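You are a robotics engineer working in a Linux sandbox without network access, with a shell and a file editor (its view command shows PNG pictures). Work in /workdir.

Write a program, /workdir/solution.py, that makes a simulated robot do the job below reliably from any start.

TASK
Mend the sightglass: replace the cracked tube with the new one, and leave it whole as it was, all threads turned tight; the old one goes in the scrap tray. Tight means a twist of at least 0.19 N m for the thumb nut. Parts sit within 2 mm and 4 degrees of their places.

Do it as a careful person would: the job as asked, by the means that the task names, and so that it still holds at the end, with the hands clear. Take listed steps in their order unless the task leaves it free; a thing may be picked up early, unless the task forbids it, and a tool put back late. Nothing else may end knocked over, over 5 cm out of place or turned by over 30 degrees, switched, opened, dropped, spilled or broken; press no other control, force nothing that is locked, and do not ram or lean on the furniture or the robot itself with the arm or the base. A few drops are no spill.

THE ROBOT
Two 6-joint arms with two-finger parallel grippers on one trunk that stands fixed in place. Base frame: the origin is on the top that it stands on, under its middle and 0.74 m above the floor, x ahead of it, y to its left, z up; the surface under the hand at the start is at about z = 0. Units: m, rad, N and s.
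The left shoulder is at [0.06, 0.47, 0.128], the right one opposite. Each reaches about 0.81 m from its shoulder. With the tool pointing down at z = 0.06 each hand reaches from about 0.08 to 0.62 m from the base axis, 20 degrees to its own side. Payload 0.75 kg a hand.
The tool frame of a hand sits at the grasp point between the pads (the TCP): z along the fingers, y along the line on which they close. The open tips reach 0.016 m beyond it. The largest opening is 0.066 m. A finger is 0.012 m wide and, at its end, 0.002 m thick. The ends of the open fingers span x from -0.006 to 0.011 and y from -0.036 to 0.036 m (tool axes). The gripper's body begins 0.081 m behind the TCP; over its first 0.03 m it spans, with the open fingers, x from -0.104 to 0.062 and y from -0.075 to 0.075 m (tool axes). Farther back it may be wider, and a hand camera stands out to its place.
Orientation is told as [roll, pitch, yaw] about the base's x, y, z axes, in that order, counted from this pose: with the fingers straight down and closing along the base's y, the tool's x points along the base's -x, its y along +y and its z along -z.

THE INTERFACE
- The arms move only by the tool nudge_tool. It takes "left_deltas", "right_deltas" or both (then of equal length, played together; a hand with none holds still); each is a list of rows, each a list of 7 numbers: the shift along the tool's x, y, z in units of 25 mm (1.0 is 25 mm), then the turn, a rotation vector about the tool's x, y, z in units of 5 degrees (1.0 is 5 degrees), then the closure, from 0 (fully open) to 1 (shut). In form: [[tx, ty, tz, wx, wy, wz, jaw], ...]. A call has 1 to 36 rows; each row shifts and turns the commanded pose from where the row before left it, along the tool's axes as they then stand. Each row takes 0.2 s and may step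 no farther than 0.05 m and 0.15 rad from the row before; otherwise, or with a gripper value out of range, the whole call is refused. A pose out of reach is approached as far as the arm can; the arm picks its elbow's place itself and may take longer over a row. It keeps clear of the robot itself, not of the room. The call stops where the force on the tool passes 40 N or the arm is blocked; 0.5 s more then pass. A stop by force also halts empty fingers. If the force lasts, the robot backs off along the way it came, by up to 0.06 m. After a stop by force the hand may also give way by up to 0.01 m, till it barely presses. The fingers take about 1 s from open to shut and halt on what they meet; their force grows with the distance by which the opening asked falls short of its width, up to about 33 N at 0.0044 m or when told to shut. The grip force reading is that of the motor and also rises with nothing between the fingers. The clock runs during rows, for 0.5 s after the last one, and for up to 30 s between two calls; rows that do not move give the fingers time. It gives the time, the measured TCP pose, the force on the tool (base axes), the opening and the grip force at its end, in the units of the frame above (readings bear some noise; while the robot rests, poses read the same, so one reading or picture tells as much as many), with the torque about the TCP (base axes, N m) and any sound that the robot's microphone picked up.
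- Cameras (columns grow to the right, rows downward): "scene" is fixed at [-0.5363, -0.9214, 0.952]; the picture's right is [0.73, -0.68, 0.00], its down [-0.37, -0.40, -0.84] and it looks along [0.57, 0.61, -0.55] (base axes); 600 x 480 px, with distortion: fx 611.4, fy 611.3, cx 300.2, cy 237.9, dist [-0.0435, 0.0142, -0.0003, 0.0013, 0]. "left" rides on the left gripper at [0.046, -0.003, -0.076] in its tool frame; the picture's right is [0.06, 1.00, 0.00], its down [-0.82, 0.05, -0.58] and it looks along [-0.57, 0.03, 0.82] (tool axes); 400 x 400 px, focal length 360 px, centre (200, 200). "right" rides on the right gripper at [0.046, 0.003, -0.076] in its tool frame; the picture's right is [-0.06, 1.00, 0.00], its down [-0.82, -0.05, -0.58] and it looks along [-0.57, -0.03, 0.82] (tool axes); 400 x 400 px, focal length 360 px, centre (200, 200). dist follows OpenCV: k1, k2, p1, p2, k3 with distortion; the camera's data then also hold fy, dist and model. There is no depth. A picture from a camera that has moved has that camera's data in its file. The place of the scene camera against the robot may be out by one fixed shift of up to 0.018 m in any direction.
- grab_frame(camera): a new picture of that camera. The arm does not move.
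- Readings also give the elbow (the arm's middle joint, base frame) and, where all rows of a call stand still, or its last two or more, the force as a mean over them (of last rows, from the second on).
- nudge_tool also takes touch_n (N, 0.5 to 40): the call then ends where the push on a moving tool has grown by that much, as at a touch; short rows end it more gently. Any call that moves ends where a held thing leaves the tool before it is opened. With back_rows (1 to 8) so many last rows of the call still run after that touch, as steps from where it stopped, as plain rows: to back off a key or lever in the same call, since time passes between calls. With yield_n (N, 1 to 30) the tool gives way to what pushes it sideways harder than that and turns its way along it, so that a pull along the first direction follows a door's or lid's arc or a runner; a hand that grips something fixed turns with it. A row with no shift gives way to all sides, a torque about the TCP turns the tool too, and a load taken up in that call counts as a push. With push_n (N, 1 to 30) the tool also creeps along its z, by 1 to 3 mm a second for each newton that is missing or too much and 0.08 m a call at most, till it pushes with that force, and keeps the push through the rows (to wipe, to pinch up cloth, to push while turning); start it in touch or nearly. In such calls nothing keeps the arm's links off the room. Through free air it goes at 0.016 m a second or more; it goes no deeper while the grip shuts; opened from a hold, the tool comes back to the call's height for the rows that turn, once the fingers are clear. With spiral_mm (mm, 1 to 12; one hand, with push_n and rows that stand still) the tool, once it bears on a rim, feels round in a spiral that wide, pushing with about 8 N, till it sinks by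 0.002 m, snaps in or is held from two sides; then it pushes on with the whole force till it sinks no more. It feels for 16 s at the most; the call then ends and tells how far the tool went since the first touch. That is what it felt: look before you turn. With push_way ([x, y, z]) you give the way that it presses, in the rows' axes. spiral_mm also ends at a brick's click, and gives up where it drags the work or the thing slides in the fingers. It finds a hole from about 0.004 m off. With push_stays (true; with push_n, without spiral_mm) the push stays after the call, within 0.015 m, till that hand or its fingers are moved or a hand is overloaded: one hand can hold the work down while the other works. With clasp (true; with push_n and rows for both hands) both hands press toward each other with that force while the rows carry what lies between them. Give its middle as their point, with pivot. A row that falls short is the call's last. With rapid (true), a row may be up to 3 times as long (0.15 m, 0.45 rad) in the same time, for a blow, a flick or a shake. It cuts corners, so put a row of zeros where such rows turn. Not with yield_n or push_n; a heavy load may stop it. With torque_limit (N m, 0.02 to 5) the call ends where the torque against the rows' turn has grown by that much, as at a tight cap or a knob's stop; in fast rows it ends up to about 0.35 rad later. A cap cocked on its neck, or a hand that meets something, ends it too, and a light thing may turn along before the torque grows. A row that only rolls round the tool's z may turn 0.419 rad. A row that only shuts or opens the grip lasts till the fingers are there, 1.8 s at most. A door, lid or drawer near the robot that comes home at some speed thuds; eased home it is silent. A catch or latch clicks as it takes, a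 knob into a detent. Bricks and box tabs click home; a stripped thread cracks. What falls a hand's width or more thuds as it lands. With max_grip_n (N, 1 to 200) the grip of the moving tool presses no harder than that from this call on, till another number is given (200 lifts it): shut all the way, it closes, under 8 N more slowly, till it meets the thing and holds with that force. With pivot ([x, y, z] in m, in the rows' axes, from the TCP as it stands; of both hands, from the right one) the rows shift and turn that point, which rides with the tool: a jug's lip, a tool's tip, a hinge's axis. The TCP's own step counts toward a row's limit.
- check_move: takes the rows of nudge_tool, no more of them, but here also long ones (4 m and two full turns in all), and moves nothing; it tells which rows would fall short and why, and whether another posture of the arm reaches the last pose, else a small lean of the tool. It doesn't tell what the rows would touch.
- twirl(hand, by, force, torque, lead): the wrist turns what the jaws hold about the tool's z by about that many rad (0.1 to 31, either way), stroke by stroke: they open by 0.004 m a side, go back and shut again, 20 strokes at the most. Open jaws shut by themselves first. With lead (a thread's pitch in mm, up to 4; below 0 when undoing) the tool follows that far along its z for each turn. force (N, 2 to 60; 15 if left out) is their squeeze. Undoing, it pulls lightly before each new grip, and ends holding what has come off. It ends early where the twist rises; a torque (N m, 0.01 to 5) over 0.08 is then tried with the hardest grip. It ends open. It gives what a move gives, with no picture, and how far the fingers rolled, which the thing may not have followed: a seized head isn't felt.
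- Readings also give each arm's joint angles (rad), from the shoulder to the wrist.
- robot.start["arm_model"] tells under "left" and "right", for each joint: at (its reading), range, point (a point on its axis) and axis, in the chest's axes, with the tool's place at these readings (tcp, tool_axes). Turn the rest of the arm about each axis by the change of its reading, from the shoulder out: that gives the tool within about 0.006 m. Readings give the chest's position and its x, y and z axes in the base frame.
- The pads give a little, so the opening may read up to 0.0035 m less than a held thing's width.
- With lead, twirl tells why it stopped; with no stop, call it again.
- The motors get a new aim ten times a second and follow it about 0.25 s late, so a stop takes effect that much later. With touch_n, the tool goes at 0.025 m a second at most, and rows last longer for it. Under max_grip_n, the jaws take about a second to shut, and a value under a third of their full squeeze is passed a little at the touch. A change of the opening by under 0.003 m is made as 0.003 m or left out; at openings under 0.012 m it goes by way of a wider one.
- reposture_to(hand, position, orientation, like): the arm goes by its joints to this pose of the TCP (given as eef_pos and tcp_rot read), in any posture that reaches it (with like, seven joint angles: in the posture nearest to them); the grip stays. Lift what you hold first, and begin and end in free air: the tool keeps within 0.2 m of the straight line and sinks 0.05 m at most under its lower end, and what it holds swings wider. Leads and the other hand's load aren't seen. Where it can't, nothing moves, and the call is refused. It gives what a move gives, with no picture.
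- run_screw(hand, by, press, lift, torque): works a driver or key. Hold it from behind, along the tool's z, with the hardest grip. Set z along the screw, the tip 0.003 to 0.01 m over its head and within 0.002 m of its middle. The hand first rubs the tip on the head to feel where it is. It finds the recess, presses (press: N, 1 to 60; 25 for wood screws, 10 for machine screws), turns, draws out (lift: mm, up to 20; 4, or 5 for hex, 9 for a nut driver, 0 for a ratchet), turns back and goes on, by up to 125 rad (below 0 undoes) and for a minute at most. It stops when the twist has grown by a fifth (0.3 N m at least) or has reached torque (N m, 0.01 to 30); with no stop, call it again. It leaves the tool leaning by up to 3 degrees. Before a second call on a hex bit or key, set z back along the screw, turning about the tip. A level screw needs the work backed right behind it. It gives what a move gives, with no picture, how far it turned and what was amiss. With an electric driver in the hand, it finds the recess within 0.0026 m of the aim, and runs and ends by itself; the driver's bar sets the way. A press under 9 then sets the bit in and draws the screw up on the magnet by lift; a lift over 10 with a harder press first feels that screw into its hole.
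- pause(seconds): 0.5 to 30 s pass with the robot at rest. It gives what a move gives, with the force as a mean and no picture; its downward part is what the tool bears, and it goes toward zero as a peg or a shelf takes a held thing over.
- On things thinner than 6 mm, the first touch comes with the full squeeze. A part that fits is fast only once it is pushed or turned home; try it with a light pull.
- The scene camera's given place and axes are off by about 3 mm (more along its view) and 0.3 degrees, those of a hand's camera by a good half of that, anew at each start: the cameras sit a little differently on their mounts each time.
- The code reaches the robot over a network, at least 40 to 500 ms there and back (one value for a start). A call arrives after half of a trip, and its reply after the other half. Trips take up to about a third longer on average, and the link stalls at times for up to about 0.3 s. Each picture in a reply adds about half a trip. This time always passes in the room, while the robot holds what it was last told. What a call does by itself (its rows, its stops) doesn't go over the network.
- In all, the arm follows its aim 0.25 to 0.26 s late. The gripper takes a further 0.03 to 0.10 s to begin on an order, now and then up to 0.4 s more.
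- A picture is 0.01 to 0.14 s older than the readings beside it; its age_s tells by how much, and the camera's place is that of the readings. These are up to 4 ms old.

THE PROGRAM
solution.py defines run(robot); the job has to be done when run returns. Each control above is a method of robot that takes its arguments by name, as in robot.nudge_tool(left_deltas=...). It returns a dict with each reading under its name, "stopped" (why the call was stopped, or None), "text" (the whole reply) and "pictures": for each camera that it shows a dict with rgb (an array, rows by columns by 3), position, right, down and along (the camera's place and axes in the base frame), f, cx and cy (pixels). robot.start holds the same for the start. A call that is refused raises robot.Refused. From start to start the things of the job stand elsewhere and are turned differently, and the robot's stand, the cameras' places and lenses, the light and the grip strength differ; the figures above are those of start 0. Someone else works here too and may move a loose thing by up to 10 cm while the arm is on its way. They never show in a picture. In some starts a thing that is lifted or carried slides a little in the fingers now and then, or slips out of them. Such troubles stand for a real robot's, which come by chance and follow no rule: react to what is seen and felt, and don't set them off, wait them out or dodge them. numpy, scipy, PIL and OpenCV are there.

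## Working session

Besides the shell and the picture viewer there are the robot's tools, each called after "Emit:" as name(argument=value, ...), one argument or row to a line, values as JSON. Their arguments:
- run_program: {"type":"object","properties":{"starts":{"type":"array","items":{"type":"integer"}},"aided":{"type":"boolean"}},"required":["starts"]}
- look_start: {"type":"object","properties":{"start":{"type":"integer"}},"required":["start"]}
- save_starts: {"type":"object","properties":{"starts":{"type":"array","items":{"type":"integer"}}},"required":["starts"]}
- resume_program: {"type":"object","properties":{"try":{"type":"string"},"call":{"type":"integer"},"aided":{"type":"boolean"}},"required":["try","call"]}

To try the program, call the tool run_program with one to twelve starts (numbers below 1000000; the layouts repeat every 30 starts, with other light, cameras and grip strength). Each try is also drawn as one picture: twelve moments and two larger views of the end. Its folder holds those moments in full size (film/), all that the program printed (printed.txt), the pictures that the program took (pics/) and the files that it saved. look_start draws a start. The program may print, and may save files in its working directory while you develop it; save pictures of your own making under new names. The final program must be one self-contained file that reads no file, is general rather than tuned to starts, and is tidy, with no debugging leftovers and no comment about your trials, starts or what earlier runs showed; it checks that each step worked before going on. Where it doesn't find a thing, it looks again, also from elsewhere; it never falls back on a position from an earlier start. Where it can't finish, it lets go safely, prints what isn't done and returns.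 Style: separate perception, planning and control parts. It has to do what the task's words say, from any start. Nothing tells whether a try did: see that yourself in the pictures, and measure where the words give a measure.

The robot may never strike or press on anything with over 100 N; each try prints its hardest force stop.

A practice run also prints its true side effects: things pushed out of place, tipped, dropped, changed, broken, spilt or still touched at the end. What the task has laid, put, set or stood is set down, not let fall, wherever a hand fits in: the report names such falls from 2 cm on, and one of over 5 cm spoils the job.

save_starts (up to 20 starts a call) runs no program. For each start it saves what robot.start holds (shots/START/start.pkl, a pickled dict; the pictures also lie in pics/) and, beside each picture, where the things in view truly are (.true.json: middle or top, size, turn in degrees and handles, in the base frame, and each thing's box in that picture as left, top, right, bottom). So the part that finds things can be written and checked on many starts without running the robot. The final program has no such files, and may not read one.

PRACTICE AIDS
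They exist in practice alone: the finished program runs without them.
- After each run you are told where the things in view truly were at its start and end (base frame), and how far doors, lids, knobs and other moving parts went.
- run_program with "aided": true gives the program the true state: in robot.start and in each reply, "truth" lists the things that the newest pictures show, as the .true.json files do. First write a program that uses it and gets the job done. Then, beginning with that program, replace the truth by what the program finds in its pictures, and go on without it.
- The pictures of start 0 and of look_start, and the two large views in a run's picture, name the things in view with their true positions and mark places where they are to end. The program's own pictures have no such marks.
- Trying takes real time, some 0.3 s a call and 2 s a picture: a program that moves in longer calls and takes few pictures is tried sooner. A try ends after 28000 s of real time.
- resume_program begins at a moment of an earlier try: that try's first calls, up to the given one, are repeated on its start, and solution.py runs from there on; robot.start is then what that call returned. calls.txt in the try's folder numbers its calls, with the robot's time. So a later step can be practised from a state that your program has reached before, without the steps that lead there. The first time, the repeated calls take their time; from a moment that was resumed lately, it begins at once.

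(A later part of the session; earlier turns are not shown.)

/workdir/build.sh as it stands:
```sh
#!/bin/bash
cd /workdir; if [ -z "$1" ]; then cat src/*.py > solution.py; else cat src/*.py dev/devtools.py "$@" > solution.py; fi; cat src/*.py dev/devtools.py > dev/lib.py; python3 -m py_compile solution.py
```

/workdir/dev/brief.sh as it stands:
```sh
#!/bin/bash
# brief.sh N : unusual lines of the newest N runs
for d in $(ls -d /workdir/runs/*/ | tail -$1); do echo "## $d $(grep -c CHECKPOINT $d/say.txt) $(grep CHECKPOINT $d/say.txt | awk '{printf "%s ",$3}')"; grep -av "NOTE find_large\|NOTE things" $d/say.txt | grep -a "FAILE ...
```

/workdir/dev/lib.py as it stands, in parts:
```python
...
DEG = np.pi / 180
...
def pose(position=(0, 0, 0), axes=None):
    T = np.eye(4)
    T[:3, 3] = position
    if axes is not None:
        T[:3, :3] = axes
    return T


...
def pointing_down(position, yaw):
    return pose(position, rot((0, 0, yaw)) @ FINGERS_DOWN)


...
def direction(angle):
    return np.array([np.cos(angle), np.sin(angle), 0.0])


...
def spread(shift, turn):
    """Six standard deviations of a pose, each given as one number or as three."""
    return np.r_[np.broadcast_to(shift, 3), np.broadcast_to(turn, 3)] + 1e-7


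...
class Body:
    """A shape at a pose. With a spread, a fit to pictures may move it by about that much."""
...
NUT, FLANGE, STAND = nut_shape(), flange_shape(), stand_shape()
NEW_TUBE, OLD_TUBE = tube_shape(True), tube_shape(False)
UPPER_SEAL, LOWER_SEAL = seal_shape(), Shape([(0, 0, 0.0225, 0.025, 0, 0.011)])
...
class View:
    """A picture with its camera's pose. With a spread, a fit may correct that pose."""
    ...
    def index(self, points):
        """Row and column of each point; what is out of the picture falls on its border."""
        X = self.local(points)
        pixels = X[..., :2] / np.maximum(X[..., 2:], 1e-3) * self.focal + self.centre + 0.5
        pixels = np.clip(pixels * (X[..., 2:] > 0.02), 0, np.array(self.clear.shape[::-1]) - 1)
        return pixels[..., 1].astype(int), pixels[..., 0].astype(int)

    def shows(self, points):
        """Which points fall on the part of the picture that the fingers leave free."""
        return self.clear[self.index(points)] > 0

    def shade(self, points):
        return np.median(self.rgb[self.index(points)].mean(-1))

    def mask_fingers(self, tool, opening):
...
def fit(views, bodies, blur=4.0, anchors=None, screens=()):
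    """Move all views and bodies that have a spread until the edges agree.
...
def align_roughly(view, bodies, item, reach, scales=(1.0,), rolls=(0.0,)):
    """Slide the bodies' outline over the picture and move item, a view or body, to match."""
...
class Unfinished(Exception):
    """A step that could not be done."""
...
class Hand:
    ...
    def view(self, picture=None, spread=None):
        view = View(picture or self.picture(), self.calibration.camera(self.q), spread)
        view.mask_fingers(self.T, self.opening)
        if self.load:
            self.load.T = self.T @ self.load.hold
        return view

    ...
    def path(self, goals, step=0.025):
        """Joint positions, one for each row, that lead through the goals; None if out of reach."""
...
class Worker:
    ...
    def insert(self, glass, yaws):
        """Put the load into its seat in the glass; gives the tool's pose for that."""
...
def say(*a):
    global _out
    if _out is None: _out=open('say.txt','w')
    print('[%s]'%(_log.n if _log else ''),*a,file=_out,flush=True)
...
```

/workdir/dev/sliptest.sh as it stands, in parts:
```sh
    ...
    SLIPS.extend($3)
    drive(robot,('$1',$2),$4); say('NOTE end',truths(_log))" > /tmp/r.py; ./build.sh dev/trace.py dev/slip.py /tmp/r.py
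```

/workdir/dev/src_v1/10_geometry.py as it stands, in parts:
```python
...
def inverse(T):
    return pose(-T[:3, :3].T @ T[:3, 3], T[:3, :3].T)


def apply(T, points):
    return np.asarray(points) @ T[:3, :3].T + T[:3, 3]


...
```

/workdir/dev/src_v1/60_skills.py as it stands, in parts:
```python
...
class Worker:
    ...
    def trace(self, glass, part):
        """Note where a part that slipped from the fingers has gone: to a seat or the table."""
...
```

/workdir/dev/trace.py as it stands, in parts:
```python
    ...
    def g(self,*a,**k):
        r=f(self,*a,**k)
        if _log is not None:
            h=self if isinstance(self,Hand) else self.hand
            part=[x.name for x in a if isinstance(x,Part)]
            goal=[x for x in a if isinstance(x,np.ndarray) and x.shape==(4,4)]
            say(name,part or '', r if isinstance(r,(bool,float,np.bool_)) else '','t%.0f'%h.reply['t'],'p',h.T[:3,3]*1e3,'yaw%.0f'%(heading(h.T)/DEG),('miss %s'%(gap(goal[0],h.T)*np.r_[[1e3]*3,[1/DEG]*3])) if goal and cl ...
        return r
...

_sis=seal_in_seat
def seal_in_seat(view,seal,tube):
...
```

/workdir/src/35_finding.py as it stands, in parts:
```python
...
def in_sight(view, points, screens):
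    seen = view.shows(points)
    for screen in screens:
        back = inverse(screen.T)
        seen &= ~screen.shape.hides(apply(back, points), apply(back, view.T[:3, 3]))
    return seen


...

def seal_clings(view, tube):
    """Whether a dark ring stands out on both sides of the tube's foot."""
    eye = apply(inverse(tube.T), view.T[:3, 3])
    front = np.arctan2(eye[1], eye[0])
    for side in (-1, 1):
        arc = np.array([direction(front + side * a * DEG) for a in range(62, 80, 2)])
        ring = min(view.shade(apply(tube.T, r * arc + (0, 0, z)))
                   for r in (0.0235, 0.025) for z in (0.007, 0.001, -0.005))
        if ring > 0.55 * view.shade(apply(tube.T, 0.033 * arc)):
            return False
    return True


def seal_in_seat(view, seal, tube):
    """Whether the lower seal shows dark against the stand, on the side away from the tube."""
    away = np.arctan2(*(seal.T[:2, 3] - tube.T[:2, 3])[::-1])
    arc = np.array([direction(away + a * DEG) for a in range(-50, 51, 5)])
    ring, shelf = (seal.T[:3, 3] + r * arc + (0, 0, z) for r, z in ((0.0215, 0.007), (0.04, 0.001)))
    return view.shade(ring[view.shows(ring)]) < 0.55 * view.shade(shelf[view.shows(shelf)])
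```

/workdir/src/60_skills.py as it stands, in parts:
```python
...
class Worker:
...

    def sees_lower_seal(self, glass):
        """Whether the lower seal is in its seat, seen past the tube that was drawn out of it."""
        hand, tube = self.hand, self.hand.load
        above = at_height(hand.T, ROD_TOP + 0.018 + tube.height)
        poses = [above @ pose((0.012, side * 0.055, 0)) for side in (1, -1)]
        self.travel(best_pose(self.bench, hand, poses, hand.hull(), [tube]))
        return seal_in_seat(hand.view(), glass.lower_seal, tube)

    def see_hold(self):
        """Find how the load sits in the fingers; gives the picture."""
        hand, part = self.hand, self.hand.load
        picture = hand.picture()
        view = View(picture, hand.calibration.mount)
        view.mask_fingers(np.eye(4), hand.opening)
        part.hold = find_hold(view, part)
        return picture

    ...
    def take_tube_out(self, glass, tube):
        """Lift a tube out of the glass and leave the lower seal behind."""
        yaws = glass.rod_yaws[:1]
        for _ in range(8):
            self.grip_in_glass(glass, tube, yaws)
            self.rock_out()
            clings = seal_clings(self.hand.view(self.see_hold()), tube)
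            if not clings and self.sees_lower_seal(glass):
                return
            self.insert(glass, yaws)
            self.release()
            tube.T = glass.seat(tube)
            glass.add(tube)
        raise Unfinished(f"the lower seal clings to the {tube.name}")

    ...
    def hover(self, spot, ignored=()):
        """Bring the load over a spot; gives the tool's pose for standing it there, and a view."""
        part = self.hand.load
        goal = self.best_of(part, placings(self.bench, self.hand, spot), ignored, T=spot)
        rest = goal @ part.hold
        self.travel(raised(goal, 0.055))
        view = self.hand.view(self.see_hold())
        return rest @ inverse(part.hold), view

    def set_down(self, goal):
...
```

View /tmp/m.png

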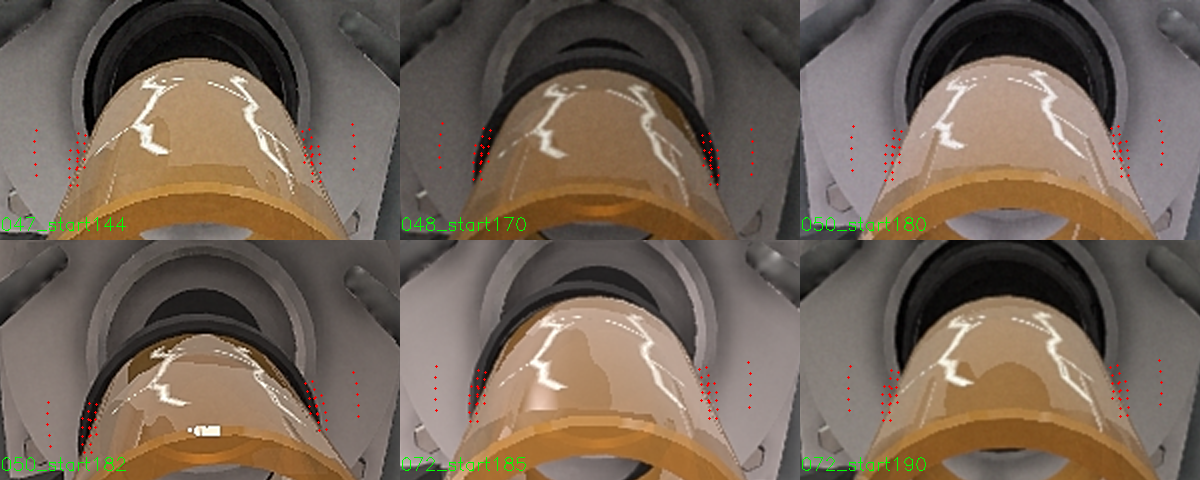

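```bash
cd /workdir && cat > /tmp/t.py <<'E'
import sys,pickle; sys.path.insert(0,'dev')
from lib import *
rows=[]
for d,n,pic,mount,T,S in pickle.load(open('/tmp/cling.pkl','rb')):
    tool=pointing_down((0,0,0.061+0.075+0.045),0); view=View(pic,tool@mount,spread(0.003,1*DEG)); view.mask_fingers(tool,0.043)
    st=Body(STAND,np.eye(4)); tube=Body(OLD_TUBE,tool@T); e=view.T
    align_roughly(view,[st],view,15); fit([view],[st],5.0,{view:e},screens=[tube])
    front=np.arctan2(view.T[1,3],view.T[0,3]); v=[]
    arc=np.array([direction(front+a*DEG) for a in range(-30,31,5)]); side=np.array([direction(front+s*a*DEG) for s in(-1,1) for a in range(80,101,5)])
    for r,z in((0.0215,0.061),(0.0225,0.063),(0.023,0.066)):
        P=r*arc+(0,0,z); k=view.shows(P); v.append(view.shade(P[k])/view.shade(0.042*side+(0,0,0.059)) if k.any() else -1); v.append(k.sum())
    rows.append((v[2],d,n,np.round(v,2),S,round(st.support,2)))
rows.sort(key=lambda r:-r[0])
for r in rows[:10]+rows[-2:]: print(*r[1:])
print(min(r[3][1] for r in rows),min(r[3][3] for r in rows),min(r[3][5] for r in rows))
E
python3 /tmp/t.py; grep -n "def index" -A6 src/30_perception.py; grep -n "self.clear" src/30_perception.py
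```

```text
072_start185 319 [ 0.58 13.    0.57 10.    0.55  8.  ] [(0.099, 28)] 0.71
050_start182 317 [ 0.55 13.    0.5  13.    0.49 13.  ] [(0.114, 5)] 0.72
048_start170 291 [ 0.53 13.    0.49 13.    0.49 13.  ] [(0.11, 2)] 0.65
072_start184 303 [ 0.2  13.    0.36 13.    0.36 13.  ] [(0.064, 0)] 0.71
048_start162 291 [ 0.21 13.    0.35 13.    0.36 13.  ] [(0.064, 0)] 0.72
048_start167 303 [ 0.2  13.    0.35 13.    0.34 12.  ] [(0.063, 0)] 0.67
050_start173 303 [ 0.19 13.    0.34 13.    0.34 13.  ] [(0.063, 0)] 0.72
072_start192 312 [ 0.31 13.    0.34 13.    0.34 13.  ] [(0.063, 0)] 0.68
072_start189 305 [0.22 7.   0.34 5.   0.32 4.  ] [(0.063, 0)] 0.69
050_start180 298 [ 0.18 13.    0.33 13.    0.33 13.  ] [(0.063, 0)] 0.67
050_start174 291 [ 0.09 13.    0.14 13.    0.19 13.  ] [(0.064, 0)] 0.71
072_start183 288 [ 0.12  1.   -1.    0.   -1.    0.  ] [(0.063, 0)] 0.65
1.0 0.0 0.0
49:    def index(self, points):
50-        """Row and column of each point; what is out of the picture falls on its border."""
51-        X = self.local(points)
52-        pixels = X[..., :2] / np.maximum(X[..., 2:], 1e-3) * self.focal + self.centre + 0.5
53-        pixels = np.clip(pixels * (X[..., 2:] > 0.02), 0, np.array(self.clear.shape[::-1]) - 1)
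54-        return pixels[..., 1].astype(int), pixels[..., 0].astype(int)
55-
31:        self.clear = np.zeros(self.rgb.shape[:2], np.uint8)
32:        self.clear[3:-3, 3:-3] = 1
53:        pixels = np.clip(pixels * (X[..., 2:] > 0.02), 0, np.array(self.clear.shape[::-1]) - 1)
58:        return self.clear[self.index(points)] > 0
64:        height = self.clear.shape[0]
65:        covered = np.zeros_like(self.clear)
71:        self.clear[cv2.dilate(covered, np.ones((7, 7), np.uint8)) > 0] = 0
75:        cv2.fillConvexPoly(self.clear, outline, 0)
76:        cv2.polylines(self.clear, [outline], True, 0, 7)
```

```bash
cd /workdir && python3 - <<'E'
p='src/35_finding.py'; s=open(p).read()
s=s[:s.index('def seal_clings')]+'''def seal_clings(view, tube):
    """Whether a dark ring stands out on either side of the tube's foot."""
    eye = apply(inverse(tube.T), view.T[:3, 3])
    for side in (-1, 1):
        arc = direction(np.arctan2(eye[1], eye[0]) + side * np.arange(76, 94, 2) * DEG).T
        ring = min(view.shade(apply(tube.T, r * arc + (0, 0, z)))
                   for r in (0.0235, 0.025) for z in (0.007, 0.001, -0.005))
        if ring < 0.5 * view.shade(apply(tube.T, 0.033 * arc)):
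            return True
    return False


def seat_is_empty(view, seal, tube):
    """Whether light metal shows, past the lifted tube, where the black lower seal belongs."""
    eye = apply(inverse(seal.T), view.T[:3, 3])
    front = np.arctan2(eye[1], eye[0])
    arc, flanks = (direction(front + np.array(angles) * DEG).T
                   for angles in (range(-44, 45, 4), (-100, -90, -80, 80, 90, 100)))
    rings = [apply(seal.T, r * arc + (0, 0, 0.003)) for r in (0.0205, 0.022, 0.0235)]
    rings = [ring[in_sight(view, ring, [tube])] for ring in rings]
    darkest = min((view.shade(ring) for ring in rings if len(ring) > 2), default=0)
    return darkest > 0.4 * view.shade(apply(seal.T, 0.042 * flanks))
'''
open(p,'w').write(s)
p='src/60_skills.py'; s=open(p).read()
s=s[:s.index('    def sees_lower_seal')]+s[s.index('    def see_hold(self)'):]
s=s.replace('''            clings = seal_clings(self.hand.view(self.see_hold()), tube)
            if not clings and self.sees_lower_seal(glass):
''','''            view = self.hand.view(self.see_hold())
            if not (seal_clings(view, tube) or seat_is_empty(view, glass.lower_seal, tube)):
''')
s=s.replace('raise Unfinished(f"the lower seal clings to the {tube.name}")','raise Unfinished("the lower seal does not stay in its seat")')
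open(p,'w').write(s)
p='dev/trace.py'; s=open(p).read()
s=s[:s.index('_sis=seal_in_seat')]+'''_sis=seat_is_empty
def seat_ratio(view,seal,tube):
    eye=apply(inverse(seal.T),view.T[:3,3]); front=np.arctan2(eye[1],eye[0])
    arc,flanks=(direction(front+np.array(a)*DEG).T for a in (range(-44,45,4),(-100,-90,-80,80,90,100)))
    rings=[apply(seal.T,r*arc+(0,0,0.003)) for r in (0.0205,0.022,0.0235)]; rings=[g[in_sight(view,g,[tube])] for g in rings]
    return np.round([view.shade(g)/view.shade(apply(seal.T,0.042*flanks)) if len(g)>2 else -1 for g in rings],2)
def seat_is_empty(view,seal,tube):
    r=_sis(view,seal,tube); say('NOTE' if r else '','empty',r,seat_ratio(view,seal,tube)); return r
'''
open(p,'w').write(s)
E
grep -n "def direction" -A3 src/10_geometry.py
```

```text
93:def direction(angle):
94-    return np.array([np.cos(angle), np.sin(angle), 0.0])
95-
96-
```

```bash
cd /workdir && python3 - <<'E'
p='src/10_geometry.py'; s=open(p).read()
s=s.replace('''def direction(angle):
    return np.array([np.cos(angle), np.sin(angle), 0.0])
''','''def direction(angle):
    """The level unit vector of an angle, or one row for each of several angles."""
    return np.stack([np.cos(angle), np.sin(angle), np.zeros_like(angle, float)], axis=-1)
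''')
open(p,'w').write(s)
for p in('src/35_finding.py','dev/trace.py'):
    s=open(p).read().replace('* DEG).T','* DEG)').replace('np.array(a)*DEG).T','np.array(a)*DEG)'); open(p,'w').write(s)
E
grep -n "\* DEG)\.T" src/*.py; git diff --stat 2>/dev/null | tail -1; diff dev/src_v1/35_finding.py src/35_finding.py | grep "^<" | grep "DEG).T"; ./build.sh; cat > /tmp/t.py <<'E'
import sys,pickle; sys.path.insert(0,'dev')
from lib import *
src=open('dev/trace.py').read(); exec(src[src.index('def seat_ratio'):src.rindex('def seat_is_empty')])
rows=[]
for d,n,pic,mount,T,S in pickle.load(open('/tmp/cling.pkl','rb')):
    tool=pointing_down((0,0,0.061+0.075+0.045),0); view=View(pic,tool@mount,spread(0.003,1*DEG)); view.mask_fingers(tool,0.043)
    st=Body(STAND,np.eye(4)); tube=Body(OLD_TUBE,tool@T); e=view.T
    align_roughly(view,[st],view,15); fit([view],[st],5.0,{view:e},screens=[tube]); tube.T=view.T@inverse(mount)@T
    seal=Body(LOWER_SEAL,pose((0,0,.058))); v=seat_ratio(view,seal,tube)
    rows.append((min([x for x in v if x>=0] or [0]),d,n,v,S,seal_clings(view,tube),seat_is_empty(view,seal,tube)))
rows.sort(key=lambda r:-r[0])
for r in rows[:8]+rows[-2:]: print(*r[1:])
print(sum(r[-1] for r in rows),sum(r[-2] for r in rows))
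E
python3 /tmp/t.py;  echo "def run(robot): drive(robot,('072_start185',289),6,('072_start185',319)); say('NOTE end',truths(_log))" > /tmp/r.py; ./build.sh dev/trace.py /tmp/r.py
```

```text
072_start185 319 [0.6  0.57 0.47] [(0.099, 28)] True True
050_start182 317 [0.62 0.53 0.43] [(0.114, 5)] True True
048_start170 291 [0.58 0.51 0.42] [(0.11, 2)] True True
047_start106 329 [0.2  0.29 0.27] [(0.063, 0)] False False
050_start176 323 [0.2  0.32 0.29] [(0.064, 0)] False False
072_start187 299 [0.2  0.28 0.26] [(0.063, 0)] False False
072_start190 296 [0.2  0.3  0.36] [(0.063, 0)] False False
045_start106 339 [0.18 0.3  0.3 ] [(0.064, 0)] False False
048_start152 296 [0.07 0.19 0.32] [(0.063, 0)] False False
072_start186 298 [0.06 0.16 0.32] [(0.063, 0)] False False
3 3
```

Emit:
resume_program(
  try="072_start185",
  call=319,
  aided=true,
)

```text
start 185: the program ran to its end; ended at 694 s after 114 calls; force stops 0; side effects: none; picture: runs/074_start185/film.png
truly, at the start (base frame, m): new tube middle [0.015, 0.102, 0.038], turned 33.0 degrees; top flange middle [0.17, 0.11, 0.152], turned -90.0 degrees; thumb nut middle [0.214, 0.11, 0.164], turned -90.0 degrees; thumb nut middle [0.148, 0.148, 0.164], turned -90.0 degrees; thumb nut middle [0.148, 0.072, 0.164], turned -90.0 degrees; cracked tube middle [0.17, 0.11, 0.099], turned -90.0 degrees; scrap tray top [0.198, -0.226, 0.004], turned -66.0 degrees; leaflet middle [0.453, 0.317, 0.133], turned -81.0 degrees; scrap tray middle [0.198, -0.226, 0.02], turned -66.0 degrees
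truly, at the end (base frame, m): rubber seal middle [0.171, 0.111, 0.064], turned -91.0 degrees; new tube middle [0.171, 0.111, 0.099], turned 48.0 degrees; rubber seal middle [0.042, 0.252, 0.006], turned -61.0 degrees; top flange middle [0.183, 0.281, 0.017], turned -91.0 degrees; thumb nut middle [-0.028, 0.192, 0.018], turned -45.0 degrees; thumb nut middle [-0.047, 0.272, 0.018], turned -50.0 degrees; cracked tube middle [0.303, -0.008, 0.038], turned -78.0 degrees; scrap tray top [0.198, -0.226, 0.004], turned -66.0 degrees; leaflet middle [0.453, 0.317, 0.133], turned -81.0 degrees; scrap tray middle [0.198, -0.226, 0.02], turned -66.0 degrees
```

```bash
cd /workdir && d=$(ls -d runs/*/ | tail -1); grep -a "NOTE\|empty\|insert\|FAIL\|seated" $d/say.txt | cut -c1-170 | head -20
```

```text
[319] NOTE cling
[342] insert   t577 p [167.87 104.74 135.23] yaw0  w43.0 Fz18 Tz0.06 TRUE [0.171, 0.108] foot 0.061 tilt 0
[375]  empty False [0.17 0.33 0.34]
[429] insert   t690 p [166.81 106.88 137.09] yaw0  w41.6 Fz15 Tz0.01 TRUE [0.171, 0.111] foot 0.061 tilt 0
[433]  seated new tube True 0.73 TRUE [0.171, 0.111] foot 0.061 tilt 0
[433] NOTE end rubber seal [0.171, 0.111, 0.064] y-91.0 t0; new tube [0.171, 0.111, 0.099] y48.0 t0; rubber seal [0.042, 0.252, 0.006] y-61.0 t180; top flange [0.183, 0.2
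```

```bash
cd /workdir && sed -i 's/return darkest > 0.4 \* view/return darkest > 0.33 * view/' src/35_finding.py && echo 'def run(robot): drive(robot)' > /tmp/r.py; ./build.sh dev/trace.py /tmp/r.py; rm -rf dev/src_v2; cp -r src dev/src_v2; df -h /workdir | tail -1; du -sh runs
```

```text
/dev/vda        252G  9.0G   73G  12% /
7.4G	runs
```

Emit:
run_program(
  starts=[195,196,197,198,199,200,201,202,203,204,205,206],
  aided=true,
)

```text
start 195: the program ran to its end; ended at 1376 s after 853 calls; force stops 0; side effects: none; picture: runs/075_start195/film.png
truly, at the start (base frame, m): new tube middle [0.248, 0.438, 0.038], turned 176.0 degrees; top flange middle [0.17, 0.11, 0.152], turned -90.0 degrees; thumb nut middle [0.214, 0.11, 0.164], turned -90.0 degrees; thumb nut middle [0.148, 0.148, 0.164], turned -90.0 degrees; thumb nut middle [0.148, 0.072, 0.164], turned -90.0 degrees; cracked tube middle [0.17, 0.11, 0.099], turned -90.0 degrees; leaflet middle [0.437, 0.276, 0.133], turned -108.0 degrees
truly, at the end (base frame, m): new tube middle [0.17, 0.108, 0.099], turned 116.0 degrees; rubber seal middle [0.17, 0.108, 0.134], turned -93.0 degrees; top flange middle [0.17, 0.109, 0.152], turned -90.0 degrees; thumb nut middle [0.214, 0.11, 0.164], turned -57.0 degrees; thumb nut middle [0.148, 0.148, 0.164], turned -35.0 degrees; thumb nut middle [0.148, 0.072, 0.164], turned -70.0 degrees; cracked tube middle [0.086, -0.196, 0.042], turned -99.0 degrees; leaflet middle [0.437, 0.276, 0.133], turned -108.0 degrees; scrap tray middle [0.086, -0.194, 0.02], turned -64.0 degrees

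start 196: the program ran to its end; ended at 1147 s after 598 calls; force stops 0; side effects: sg nut is still touched; picture: runs/075_start196/film.png
truly, at the start (base frame, m): new tube middle [0.324, 0.223, 0.038], turned -162.0 degrees; top flange middle [0.17, 0.01, 0.152], turned -90.0 degrees; thumb nut middle [0.214, 0.01, 0.164], turned -90.0 degrees; thumb nut middle [0.148, 0.048, 0.164], turned -90.0 degrees; thumb nut middle [0.148, -0.028, 0.164], turned -90.0 degrees; cracked tube middle [0.17, 0.01, 0.099], turned -90.0 degrees; scrap tray top [0.135, -0.196, 0.004], turned -61.0 degrees; scrap tray middle [0.135, -0.196, 0.02], turned -61.0 degrees; leaflet middle [0.478, 0.268, 0.133], turned -88.0 degrees
truly, at the end (base frame, m): new tube middle [0.17, 0.009, 0.099], turned -161.0 degrees; top flange middle [0.17, 0.009, 0.152], turned -90.0 degrees; thumb nut middle [0.214, 0.01, 0.164], turned 137.0 degrees; thumb nut middle [0.148, 0.048, 0.164], turned 140.0 degrees; thumb nut middle [-0.006, 0.247, 0.034], turned -31.0 degrees; cracked tube middle [0.294, -0.013, 0.038], turned -105.0 degrees; scrap tray top [0.135, -0.196, 0.004], turned -61.0 degrees; can bell middle [-0.1, -0.01, 0.015], turned -77.0 degrees; scrap tray middle [0.135, -0.196, 0.02], turned -61.0 degrees

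start 197: the program ran to its end; ended at 1675 s after 858 calls; force stops 0; side effects: none; picture: runs/075_start197/film.png
truly, at the start (base frame, m): rubber seal middle [0.17, 0.11, 0.063], turned -90.0 degrees; new tube middle [0.189, 0.287, 0.038], turned -165.0 degrees; top flange middle [0.17, 0.11, 0.152], turned -90.0 degrees; thumb nut middle [0.214, 0.11, 0.164], turned -90.0 degrees; thumb nut middle [0.148, 0.148, 0.164], turned -90.0 degrees; thumb nut middle [0.148, 0.072, 0.164], turned -90.0 degrees; cracked tube middle [0.17, 0.11, 0.099], turned -90.0 degrees; scrap tray top [0.324, -0.083, 0.004], turned -74.0 degrees; leaflet middle [0.365, 0.287, 0.133], turned -84.0 degrees
truly, at the end (base frame, m): rubber seal middle [0.169, 0.11, 0.063], turned -90.0 degrees; new tube middle [0.17, 0.109, 0.099], turned -180.0 degrees; rubber seal middle [0.17, 0.109, 0.134], turned -120.0 degrees; top flange middle [0.171, 0.11, 0.152], turned -90.0 degrees; thumb nut middle [0.214, 0.11, 0.164], turned -56.0 degrees; thumb nut middle [0.148, 0.148, 0.164], turned -88.0 degrees; thumb nut middle [0.148, 0.072, 0.164], turned -84.0 degrees; cracked tube middle [0.325, -0.084, 0.042], turned -125.0 degrees; scrap tray top [0.324, -0.083, 0.004], turned -74.0 degrees; leaflet middle [0.365, 0.287, 0.133], turned -84.0 degrees

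start 198: the program ran to its end; ended at 1566 s after 883 calls; force stops 0; side effects: none; picture: runs/075_start198/film.png
truly, at the start (base frame, m): new tube middle [0.065, 0.303, 0.038], turned 127.0 degrees; top flange middle [0.12, 0.11, 0.152], turned -90.0 degrees; thumb nut middle [0.164, 0.11, 0.164], turned -90.0 degrees; thumb nut middle [0.098, 0.148, 0.164], turned -90.0 degrees; thumb nut middle [0.098, 0.072, 0.164], turned -90.0 degrees; cracked tube middle [0.12, 0.11, 0.099], turned -90.0 degrees; scrap tray top [0.261, -0.081, 0.004], turned -124.0 degrees; leaflet middle [0.375, 0.312, 0.133], turned -75.0 degrees
truly, at the end (base frame, m): rubber seal middle [0.121, 0.109, 0.063], turned -89.0 degrees; new tube middle [0.12, 0.109, 0.099], turned 127.0 degrees; rubber seal middle [0.12, 0.109, 0.134], turned -120.0 degrees; top flange middle [0.119, 0.11, 0.152], turned -90.0 degrees; thumb nut middle [0.164, 0.11, 0.164], turned -84.0 degrees; thumb nut middle [0.098, 0.148, 0.164], turned -117.0 degrees; thumb nut middle [0.098, 0.072, 0.164], turned 161.0 degrees; cracked tube middle [0.156, -0.04, 0.038], turned -89.0 degrees; scrap tray top [0.261, -0.081, 0.004], turned -124.0 degrees; can bell middle [-0.15, 0.09, 0.015], turned -77.0 degrees; scrap tray middle [0.261, -0.081, 0.02], turned -124.0 degrees; leaflet middle [0.375, 0.312, 0.133], turned -75.0 degrees

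start 199: the program ran to its end; ended at 1310 s after 856 calls; force stops 0; side effects: none; picture: runs/075_start199/film.png
truly, at the start (base frame, m): new tube middle [0.18, 0.397, 0.038], turned 94.0 degrees; top flange middle [0.17, 0.11, 0.152], turned -90.0 degrees; thumb nut middle [0.214, 0.11, 0.164], turned -90.0 degrees; thumb nut middle [0.148, 0.148, 0.164], turned -90.0 degrees; thumb nut middle [0.148, 0.072, 0.164], turned -90.0 degrees; cracked tube middle [0.17, 0.11, 0.099], turned -90.0 degrees; scrap tray top [0.129, -0.194, 0.004], turned -79.0 degrees; leaflet middle [0.38, 0.432, 0.133], turned -79.0 degrees
truly, at the end (base frame, m): new tube middle [0.169, 0.11, 0.099], turned 4.0 degrees; rubber seal middle [0.17, 0.11, 0.134], turned -119.0 degrees; top flange middle [0.17, 0.109, 0.153], turned -90.0 degrees; thumb nut middle [0.214, 0.11, 0.164], turned 139.0 degrees; thumb nut middle [0.148, 0.148, 0.164], turned -63.0 degrees; thumb nut middle [0.148, 0.072, 0.164], turned 83.0 degrees; cracked tube middle [0.128, -0.197, 0.042], turned -105.0 degrees; scrap tray top [0.129, -0.194, 0.004], turned -79.0 degrees; leaflet middle [0.38, 0.432, 0.133], turned -79.0 degrees; scrap tray middle [0.129, -0.194, 0.02], turned -79.0 degrees

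start 200: the program ran to its end; ended at 1540 s after 1007 calls; force stops 0; side effects: none; picture: runs/075_start200/film.png
truly, at the start (base frame, m): new tube middle [0.194, 0.357, 0.038], turned 37.0 degrees; top flange middle [0.17, 0.11, 0.152], turned -90.0 degrees; thumb nut middle [0.214, 0.11, 0.164], turned -90.0 degrees; thumb nut middle [0.148, 0.148, 0.164], turned -90.0 degrees; thumb nut middle [0.148, 0.072, 0.164], turned -90.0 degrees; cracked tube middle [0.17, 0.11, 0.099], turned -90.0 degrees; scrap tray top [0.219, -0.233, 0.004], turned -76.0 degrees; leaflet middle [0.42, 0.268, 0.133], turned -80.0 degrees; scrap tray middle [0.219, -0.233, 0.02], turned -76.0 degrees
truly, at the end (base frame, m): rubber seal middle [0.17, 0.109, 0.064], turned -89.0 degrees; new tube middle [0.17, 0.108, 0.099], turned 7.0 degrees; rubber seal middle [0.17, 0.108, 0.134], turned -122.0 degrees; top flange middle [0.17, 0.109, 0.152], turned -90.0 degrees; thumb nut middle [0.214, 0.11, 0.164], turned -9.0 degrees; thumb nut middle [0.148, 0.148, 0.164], turned -86.0 degrees; thumb nut middle [0.148, 0.072, 0.164], turned 74.0 degrees; cracked tube middle [0.22, -0.232, 0.042], turned -120.0 degrees; scrap tray top [0.219, -0.233, 0.004], turned -76.0 degrees; leaflet middle [0.42, 0.268, 0.133], turned -80.0 degrees; scrap tray middle [0.219, -0.233, 0.02], turned -76.0 degrees

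start 201: the program ran to its end; ended at 1510 s after 881 calls; force stops 0; side effects: none; picture: runs/075_start201/film.png
truly, at the start (base frame, m): new tube middle [0.166, 0.247, 0.038], turned -177.0 degrees; top flange middle [0.17, 0.11, 0.152], turned -90.0 degrees; thumb nut middle [0.214, 0.11, 0.164], turned -90.0 degrees; thumb nut middle [0.148, 0.148, 0.164], turned -90.0 degrees; thumb nut middle [0.148, 0.072, 0.164], turned -90.0 degrees; cracked tube middle [0.17, 0.11, 0.099], turned -90.0 degrees; scrap tray top [0.261, -0.157, 0.004], turned -57.0 degrees; leaflet middle [0.405, 0.292, 0.133], turned -97.0 degrees; scrap tray middle [0.261, -0.157, 0.02], turned -57.0 degrees
truly, at the end (base frame, m): new tube middle [0.17, 0.111, 0.099], turned 123.0 degrees; rubber seal middle [0.17, 0.111, 0.134], turned -120.0 degrees; top flange middle [0.17, 0.109, 0.152], turned -90.0 degrees; thumb nut middle [0.214, 0.11, 0.164], turned -66.0 degrees; thumb nut middle [0.148, 0.148, 0.164], turned -24.0 degrees; thumb nut middle [0.148, 0.072, 0.164], turned -39.0 degrees; cracked tube middle [0.261, -0.157, 0.042], turned -104.0 degrees; leaflet middle [0.405, 0.292, 0.133], turned -97.0 degrees

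start 202: the program ran to its end; ended at 1424 s after 836 calls; force stops 0; side effects: none; picture: runs/075_start202/film.png
truly, at the start (base frame, m): rubber seal middle [0.17, 0.11, 0.063], turned -90.0 degrees; new tube middle [-0.006, 0.256, 0.038], turned -114.0 degrees; top flange middle [0.17, 0.11, 0.152], turned -90.0 degrees; thumb nut middle [0.214, 0.11, 0.164], turned -90.0 degrees; thumb nut middle [0.148, 0.148, 0.164], turned -90.0 degrees; thumb nut middle [0.148, 0.072, 0.164], turned -90.0 degrees; cracked tube middle [0.17, 0.11, 0.099], turned -90.0 degrees; scrap tray top [0.317, -0.196, 0.004], turned -51.0 degrees; leaflet middle [0.413, 0.362, 0.133], turned -96.0 degrees; scrap tray middle [0.317, -0.196, 0.02], turned -51.0 degrees
truly, at the end (base frame, m): rubber seal middle [0.17, 0.11, 0.063], turned -89.0 degrees; new tube middle [0.17, 0.11, 0.099], turned -83.0 degrees; rubber seal middle [0.17, 0.111, 0.134], turned -119.0 degrees; top flange middle [0.169, 0.111, 0.152], turned -90.0 degrees; thumb nut middle [0.214, 0.11, 0.164], turned -56.0 degrees; thumb nut middle [0.148, 0.148, 0.164], turned -23.0 degrees; thumb nut middle [0.148, 0.072, 0.164], turned -37.0 degrees; cracked tube middle [0.317, -0.193, 0.042], turned -119.0 degrees; scrap tray top [0.317, -0.196, 0.004], turned -51.0 degrees; leaflet middle [0.413, 0.362, 0.133], turned -96.0 degrees; scrap tray middle [0.317, -0.196, 0.02], turned -51.0 degrees

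start 203: the program ran to its end; ended at 1622 s after 866 calls; force stops 0; side effects: none; picture: runs/075_start203/film.png
truly, at the start (base frame, m): rubber seal middle [0.17, 0.11, 0.063], turned -90.0 degrees; new tube middle [0.233, 0.245, 0.038], turned -115.0 degrees; top flange middle [0.17, 0.11, 0.152], turned -90.0 degrees; thumb nut middle [0.214, 0.11, 0.164], turned -90.0 degrees; thumb nut middle [0.148, 0.148, 0.164], turned -90.0 degrees; thumb nut middle [0.148, 0.072, 0.164], turned -90.0 degrees; cracked tube middle [0.17, 0.11, 0.099], turned -90.0 degrees; scrap tray top [0.148, -0.211, 0.004], turned -86.0 degrees; leaflet middle [0.406, 0.325, 0.133], turned -90.0 degrees; scrap tray middle [0.148, -0.211, 0.02], turned -86.0 degrees
truly, at the end (base frame, m): rubber seal middle [0.17, 0.109, 0.063], turned -91.0 degrees; new tube middle [0.17, 0.109, 0.099], turned -131.0 degrees; rubber seal middle [0.17, 0.109, 0.134], turned -122.0 degrees; top flange middle [0.17, 0.11, 0.152], turned 30.0 degrees; thumb nut middle [0.214, 0.11, 0.164], turned -43.0 degrees; thumb nut middle [0.148, 0.148, 0.164], turned -76.0 degrees; thumb nut middle [0.148, 0.072, 0.164], turned -165.0 degrees; cracked tube middle [0.145, -0.212, 0.042], turned -91.0 degrees; scrap tray top [0.148, -0.211, 0.004], turned -86.0 degrees; leaflet middle [0.406, 0.325, 0.133], turned -90.0 degrees; scrap tray middle [0.148, -0.211, 0.02], turned -86.0 degrees

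start 204: the program ran to its end; ended at 1353 s after 885 calls; force stops 0; side effects: none; picture: runs/075_start204/film.png
truly, at the start (base frame, m): new tube middle [0.327, 0.037, 0.038], turned -118.0 degrees; top flange middle [0.17, 0.06, 0.152], turned -90.0 degrees; thumb nut middle [0.214, 0.06, 0.164], turned -90.0 degrees; thumb nut middle [0.148, 0.098, 0.164], turned -90.0 degrees; thumb nut middle [0.148, 0.022, 0.164], turned -90.0 degrees; cracked tube middle [0.17, 0.06, 0.099], turned -90.0 degrees; scrap tray top [0.326, -0.267, 0.004], turned -113.0 degrees; scrap tray middle [0.326, -0.267, 0.02], turned -113.0 degrees; leaflet middle [0.471, 0.311, 0.133], turned -86.0 degrees
truly, at the end (base frame, m): rubber seal middle [0.17, 0.06, 0.063], turned -89.0 degrees; new tube middle [0.17, 0.059, 0.099], turned -179.0 degrees; rubber seal middle [0.17, 0.059, 0.134], turned -76.0 degrees; top flange middle [0.17, 0.06, 0.152], turned -90.0 degrees; thumb nut middle [0.214, 0.06, 0.164], turned -82.0 degrees; thumb nut middle [0.148, 0.098, 0.164], turned -43.0 degrees; thumb nut middle [0.148, 0.022, 0.164], turned -39.0 degrees; cracked tube middle [0.329, -0.262, 0.042], turned -80.0 degrees; scrap tray top [0.326, -0.267, 0.004], turned -113.0 degrees; leaflet middle [0.471, 0.311, 0.133], turned -86.0 degrees; scrap tray middle [0.326, -0.267, 0.02], turned -113.0 degrees

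start 205: the program ran to its end; ended at 1357 s after 885 calls; force stops 0; side effects: none; picture: runs/075_start205/film.png
truly, at the start (base frame, m): rubber seal middle [0.22, 0.11, 0.063], turned -90.0 degrees; new tube middle [0.292, 0.306, 0.038], turned 10.0 degrees; top flange middle [0.22, 0.11, 0.152], turned -90.0 degrees; thumb nut middle [0.264, 0.11, 0.164], turned -90.0 degrees; thumb nut middle [0.198, 0.148, 0.164], turned -90.0 degrees; thumb nut middle [0.198, 0.072, 0.164], turned -90.0 degrees; cracked tube middle [0.22, 0.11, 0.099], turned -90.0 degrees; scrap tray top [0.213, -0.079, 0.004], turned -85.0 degrees; leaflet middle [0.503, 0.311, 0.133], turned -85.0 degrees; scrap tray middle [0.213, -0.079, 0.02], turned -85.0 degrees
truly, at the end (base frame, m): rubber seal middle [0.221, 0.109, 0.063], turned -90.0 degrees; new tube middle [0.221, 0.109, 0.099], turned -18.0 degrees; rubber seal middle [0.22, 0.108, 0.134], turned -143.0 degrees; top flange middle [0.22, 0.109, 0.152], turned -90.0 degrees; thumb nut middle [0.264, 0.11, 0.164], turned -120.0 degrees; thumb nut middle [0.198, 0.148, 0.164], turned -45.0 degrees; thumb nut middle [0.198, 0.072, 0.164], turned -27.0 degrees; cracked tube middle [0.213, -0.08, 0.042], turned -138.0 degrees; scrap tray top [0.213, -0.079, 0.004], turned -85.0 degrees; leaflet middle [0.503, 0.311, 0.133], turned -85.0 degrees

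start 206: the program ran to its end; ended at 1141 s after 688 calls; force stops 6, the hardest at 59 N; side effects: none; picture: runs/075_start206/film.png
truly, at the start (base frame, m): new tube middle [0.128, 0.221, 0.038], turned -178.0 degrees; top flange middle [0.12, 0.06, 0.152], turned -90.0 degrees; thumb nut middle [0.164, 0.06, 0.164], turned -90.0 degrees; thumb nut middle [0.098, 0.098, 0.164], turned -90.0 degrees; thumb nut middle [0.098, 0.022, 0.164], turned -90.0 degrees; cracked tube middle [0.12, 0.06, 0.099], turned -90.0 degrees; scrap tray top [0.197, -0.144, 0.004], turned -94.0 degrees; leaflet middle [0.346, 0.306, 0.133], turned -76.0 degrees; scrap tray middle [0.197, -0.144, 0.02], turned -94.0 degrees
truly, at the end (base frame, m): rubber seal middle [0.12, 0.061, 0.064], turned -89.0 degrees; new tube middle [0.119, 0.061, 0.099], turned 152.0 degrees; top flange middle [0.119, 0.06, 0.152], turned -91.0 degrees; thumb nut middle [0.164, 0.06, 0.164], turned 143.0 degrees; thumb nut middle [0.098, 0.098, 0.164], turned 102.0 degrees; thumb nut middle [0.143, 0.168, 0.018], turned -102.0 degrees; cracked tube middle [0.251, -0.018, 0.038], turned -60.0 degrees; scrap tray top [0.197, -0.144, 0.004], turned -94.0 degrees; leaflet middle [0.346, 0.306, 0.133], turned -76.0 degrees; scrap tray middle [0.197, -0.144, 0.02], turned -94.0 degrees; can bell middle [-0.15, 0.04, 0.015], turned -77.0 degrees
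```

```bash
cd /workdir; dev/brief.sh 12 150 5; for d in $(ls -d runs/*/ | tail -12); do grep -a "amber" ${d}say.txt | awk '{printf "%s ",$3}';  grep -a " empty" ${d}say.txt | cut -d' ' -f4- | tr '\n' ' '; echo -n "| "; done
```

```text
## /workdir/runs/075_start195/ 12 19 34 203 240 277 326 365 404 447 614 794 853 
## /workdir/runs/075_start196/ 9 22 53 225 265 297 349 384 418 466 
[37] locate ['new tube'] False t80 p [111.13 318.75 219.88] yaw-60  w66.0 Fz-3 Tz-0.03 TRUE [0.324, 0.223] foot 0.0 tilt 0
[41] locate ['new tube'] False t90 p [112.41 198.9  220.11] yaw-60  w66.0 Fz-5 Tz-0.05 TRUE [0.324, 0.223] foot 0.0 tilt 0
[45] locate ['new tube'] False t98 p [ 31.84 325.4  221.4 ] yaw-90  w66.0 Fz4 Tz0.04 TRUE [0.324, 0.223] foot 0.0 tilt 0
[49] locate ['new tube'] False t108 p [ 82.31 408.11 220.88] yaw-30  w66.0 Fz1 Tz0.01 TRUE [0.324, 0.223] foot 0.0 tilt 0
[53] NOTE seek new tube [150. 250.   0.] [329.9  224.79   0.17]
## /workdir/runs/075_start197/ 12 19 34 204 240 279 334 373 409 451 631 798 858 
## /workdir/runs/075_start198/ 11 19 34 200 239 275 376 410 446 515 678 853 
[305] NOTE cling
[458] grasp ['top flange'] False t823 p [-50.41 228.41  83.8 ] yaw-120  w65.9 Fz-8 Tz0.01 TRUE [-0.028, 0.284] foot 0.0 tilt 0
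[462] locate ['top flange'] False t826 p [-50.26 227.86 111.26] yaw-120  w65.9 Fz-3 Tz0.03 TRUE [-0.028, 0.284] foot 0.0 tilt 0
[466] NOTE seek top flange [-51.11 227.71  -0.42] [-33.04 283.85  -0.65]
[883] FAILED Unfinished('the scrap tray is not to be found') sees_tube_in_tray:2078 < scrap_tube:2097 < drive:2251
## /workdir/runs/075_start199/ 12 19 34 215 256 290 346 384 416 461 635 798 856 
## /workdir/runs/075_start200/ 12 19 34 209 251 287 344 381 416 477 686 948 1007 
## /workdir/runs/075_start201/ 12 19 34 197 236 269 385 418 451 492 661 825 881 
[302] NOTE cling
## /workdir/runs/075_start202/ 12 19 34 197 236 272 325 366 401 441 624 781 836 
## /workdir/runs/075_start203/ 12 19 34 207 244 279 335 370 407 456 639 813 866 
[411] locate ['top flange'] False t786 p [ -0.41 225.03 111.3 ] yaw15  w66.1 Fz1 Tz-0.07 TRUE [0.025, 0.16] foot 0.0 tilt 0
[415] NOTE seek top flange [ -1.54 228.38   0.  ] [ 20.21 160.52  -0.8 ]
[845]   hold cracked tube [-0.61  0.3   8.9  -0.31  0.37  0.  ] NOTE slid
## /workdir/runs/075_start204/ 12 21 36 194 231 268 331 365 431 472 656 828 885 
[382] grasp ['upper seal'] False t612 p [  8.42 193.52  71.04] yaw15  w21.9 Fz-7 Tz-0.02 TRUE [-0.081, 0.196] foot 0.0 tilt 180
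[386] locate ['upper seal'] False t614 p [  6.91 194.18 110.87] yaw15  w65.6 Fz-4 Tz0.01 
[390] NOTE seek upper seal [  9.14 170.32  -0.91] [-72.26 194.67  -0.05]
## /workdir/runs/075_start205/ 12 19 34 206 245 282 341 382 421 462 667 829 885 
## /workdir/runs/075_start206/ 9 21 36 219 262 299 354 394 446 495 
[636] grasp ['thumb nut'] False t1084 p [200.24 211.23  87.36] yaw-45  w36.0 Fz-7 Tz0.00 TRUE [0.143, 0.168] foot 0.0 tilt 0
[646]   !! stopped in row 6 (left hand): the force on the tool passed its limit at 59 N (the readings are from after the stop); the commanded pose is 
[648] grasp ['thumb nut'] False t1096 p [151.53 168.35 159.8 ] yaw-32  w36.4 Fz-7 Tz0.03 TRUE [0.143, 0.168] foot 0.0 tilt 0
[654]   !! stopped in row 6 (left hand): the force on the tool passed its limit at 55 N (the readings are from after the stop); the commanded pose is 
[656] grasp ['thumb nut'] False t1106 p [151.68 166.5  159.31] yaw-32  w35.9 Fz-7 Tz0.03 TRUE [0.143, 0.168] foot 0.0 tilt 0
False True False [0.08 0.17 0.31] | False [0.16 0.26 0.28] | False True False [0.1  0.09 0.22] | False [0.16 0.36 0.38] | False True False [0.11 0.23 0.32] | False True False [0.1  0.22 0.33] | False True False [0.09 0.15 0.3 ] | False True False [0.12 0.3  0.32] | False True False [0.09 0.22 0.32] | False True False [0.13 0.27 0.31] | False True False [0.08 0.18 0.34] | False [0.12 0.14 0.33] | 
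```

```bash
cd /workdir; echo 196; grep -av "  fit " runs/075_start196/say.txt | tail -9 | cut -c1-230; echo 198; tail -22 runs/075_start198/say.txt | grep -a "large\|FAIL\|===" | cut -c1-150; grep -a "large True" runs/075_start198/say.txt | head -2; echo 206; grep -av "  fit " runs/075_start206/say.txt | awk -F'[][]' '$2>=625' | cut -c1-150 | head -14;  tail -1 runs/075_start206/say.txt | cut -c1-200
```

```text
196
[553] descend  True t1046 p [153.44  50.35 203.01] yaw15 miss [-0.33  0.41  0.68  0.23  0.11  0.17] w24.5 Fz-5 Tz-0.01 TRUE [0.148, 0.048] foot 0.163 tilt 0
[562] press  True t1059 p [153.75  50.48 191.64] yaw15 miss [-0.02  0.54  3.31 -0.14 -0.06 -0.17] w24.5 Fz15 Tz-0.03 TRUE [0.148, 0.048] foot 0.152 tilt 0
[562] insert   t1059 p [153.75  50.48 191.64] yaw15  w24.5 Fz15 Tz-0.03 TRUE [0.148, 0.048] foot 0.152 tilt 0
[586] screw_on   t1127 p [153.12  50.34 220.11] yaw14  w35.5 Fz-5 Tz0.01 
[587]  seated thumb nut True 0.70 TRUE [0.148, 0.048] foot 0.146 tilt 0
[591] locate ['thumb nut'] True t1133 p [ -1.21 247.68 112.4 ] yaw-15  w65.5 Fz0 Tz0.02 TRUE [-0.007, 0.248] foot 0.0 tilt 0
[596] descend  True t1144 p [ -0.44 249.85  38.87] yaw-15 miss [-0.17 -0.21 -0.59  0.03  0.19  0.09] w35.5 Fz4 Tz-0.01 
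[597] grasp ['thumb nut'] True t1145 p [ -0.44 249.95  38.37] yaw-15  w24.3 Fz9 Tz0.02 TRUE [-0.007, 0.248] foot 0.0 tilt 0
[598] FAILED Unreachable('the left hand has no room to get there') best_pose:995 < best_of:1475 < grip_at_seat:1480 < insert:1733 < screw_on:1817 < put:2018 < transfer:1984 < fit_in:2023 < put_nuts_on:2058 < drive:2251
198
[853] ===== scrap_tube
[883] FAILED Unfinished('the scrap tray is not to be found') sees_tube_in_tray:2078 < scrap_tube:2097 < drive:2251
[30]   large True (np.float64(0.7), array([ 0.26, -0.08]), 57) 
206
[628] locate ['thumb nut'] True t1069 p [200.47 207.57 112.7 ] yaw-45  w65.5 Fz5 Tz-0.03 TRUE [0.196, 0.203] foot 0.0 tilt 0
[633] descend  True t1079 p [201.63 209.78  38.53] yaw-45 miss [-0.38 -0.3  -0.29 -0.29 -0.18  0.16] w35.5 Fz4 Tz0.02 
[636] grasp ['thumb nut'] False t1084 p [200.24 211.23  87.36] yaw-45  w36.0 Fz-7 Tz0.00 TRUE [0.143, 0.168] foot 0.0 tilt 0
[640] locate ['thumb nut'] True t1086 p [202.46 211.34 112.67] yaw-45  w66.0 Fz-4 Tz-0.02 TRUE [0.143, 0.168] foot 0.0 tilt 0
[644] locate ['thumb nut'] True t1090 p [148.9  173.67 115.21] yaw-30  w65.3 Fz10 Tz-0.03 TRUE [0.143, 0.168] foot 0.0 tilt 0
[646]   !! stopped in row 6 (left hand): the force on the tool passed its limit at 59 N (the readings are from after the stop); the commanded pose is 
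[646] descend  False t1094 p [152.2  167.48 105.76] yaw-33 miss [ 2.61 -6.14 66.97 -3.59 -0.51 -2.65] w36.4 Fz3 Tz-0.13 
[648] grasp ['thumb nut'] False t1096 p [151.53 168.35 159.8 ] yaw-32  w36.4 Fz-7 Tz0.03 TRUE [0.143, 0.168] foot 0.0 tilt 0
[652] locate ['thumb nut'] True t1099 p [150.44 169.97 120.06] yaw-30  w64.9 Fz15 Tz-0.11 TRUE [0.143, 0.168] foot 0.0 tilt 0
[654]   !! stopped in row 6 (left hand): the force on the tool passed its limit at 55 N (the readings are from after the stop); the commanded pose is 
[654] descend  False t1103 p [152.63 165.5  105.31] yaw-32 miss [ 3.25 -8.1  66.33 -4.11 -0.46 -1.53] w35.9 Fz2 Tz-0.08 
[656] grasp ['thumb nut'] False t1106 p [151.68 166.5  159.31] yaw-32  w35.9 Fz-7 Tz0.03 TRUE [0.143, 0.168] foot 0.0 tilt 0
[660] locate ['thumb nut'] True t1108 p [149.65 170.21 119.7 ] yaw-30  w64.8 Fz17 Tz-0.11 TRUE [0.143, 0.168] foot 0.0 tilt 0
[662]   !! stopped in row 6 (left hand): the force on the tool passed its limit at 55 N (the readings are from after the stop); the commanded pose is 
[688] FAILED Unfinished('the thumb nut could not be taken') take_from_table:1631 < fetch:1968 < transfer:1982 < fit_in:2023 < put_nuts_on:2058 < drive:2251
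```

```bash
cd /workdir && echo 203; grep -av "  fit " runs/075_start203/say.txt | grep -a "flange\|insert\|set_down" | awk -F'[][]' '($2>=207&&$2<=245)||($2>=407&&$2<=457)' | cut -c1-150
```

```text
203
[207] set_down  True t448 p [169.16 280.84  78.55] yaw-15  w35.5 Fz-7 Tz-0.04 
[207] ===== take_flange_off
[218] grasp ['top flange'] True t467 p [163.99 107.95 172.59] yaw0  w48.2 Fz-2 Tz-0.02 TRUE [0.17, 0.11] foot 0.136 tilt 0
[228]   hold top flange [ 0.43 -0.21 -0.27  0.22  0.2  -0.15] 
[244] set_down  True t508 p [ -1.55 227.68  72.05] yaw14  w66.1 Fz-6 Tz0.02 
[244] CHECKPOINT 244 take_flange_off
[407] ===== put_flange_on
[411] locate ['top flange'] False t786 p [ -0.41 225.03 111.3 ] yaw15  w66.1 Fz1 Tz-0.07 TRUE [0.025, 0.16] foot 0.0 tilt 0
[415] locate ['top flange'] True t791 p [-77.75 230.2  218.16] yaw0  w66.1 Fz-4 Tz0.03 TRUE [0.025, 0.16] foot 0.0 tilt 0
[415] NOTE seek top flange [ -1.54 228.38   0.  ] [ 20.21 160.52  -0.8 ]
[419] locate ['top flange'] True t801 p [ 18.33 161.43 109.95] yaw136  w66.1 Fz-0 Tz0.03 TRUE [0.025, 0.16] foot 0.0 tilt 0
[426] grasp ['top flange'] True t815 p [ 20.   158.85  35.76] yaw136  w48.2 Fz-0 Tz0.02 TRUE [0.025, 0.16] foot 0.0 tilt 0
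[431]   hold top flange [ 0.47 -0.12  0.13  0.05  0.1  -0.15] 
[452] insert   t857 p [163.33 107.73 172.29] yaw-120  w48.2 Fz10 Tz0.00 TRUE [0.17, 0.11] foot 0.136 tilt 0
[456]  seated top flange True 0.80 TRUE [0.17, 0.11] foot 0.136 tilt 0
[456] CHECKPOINT 456 put_flange_on
```

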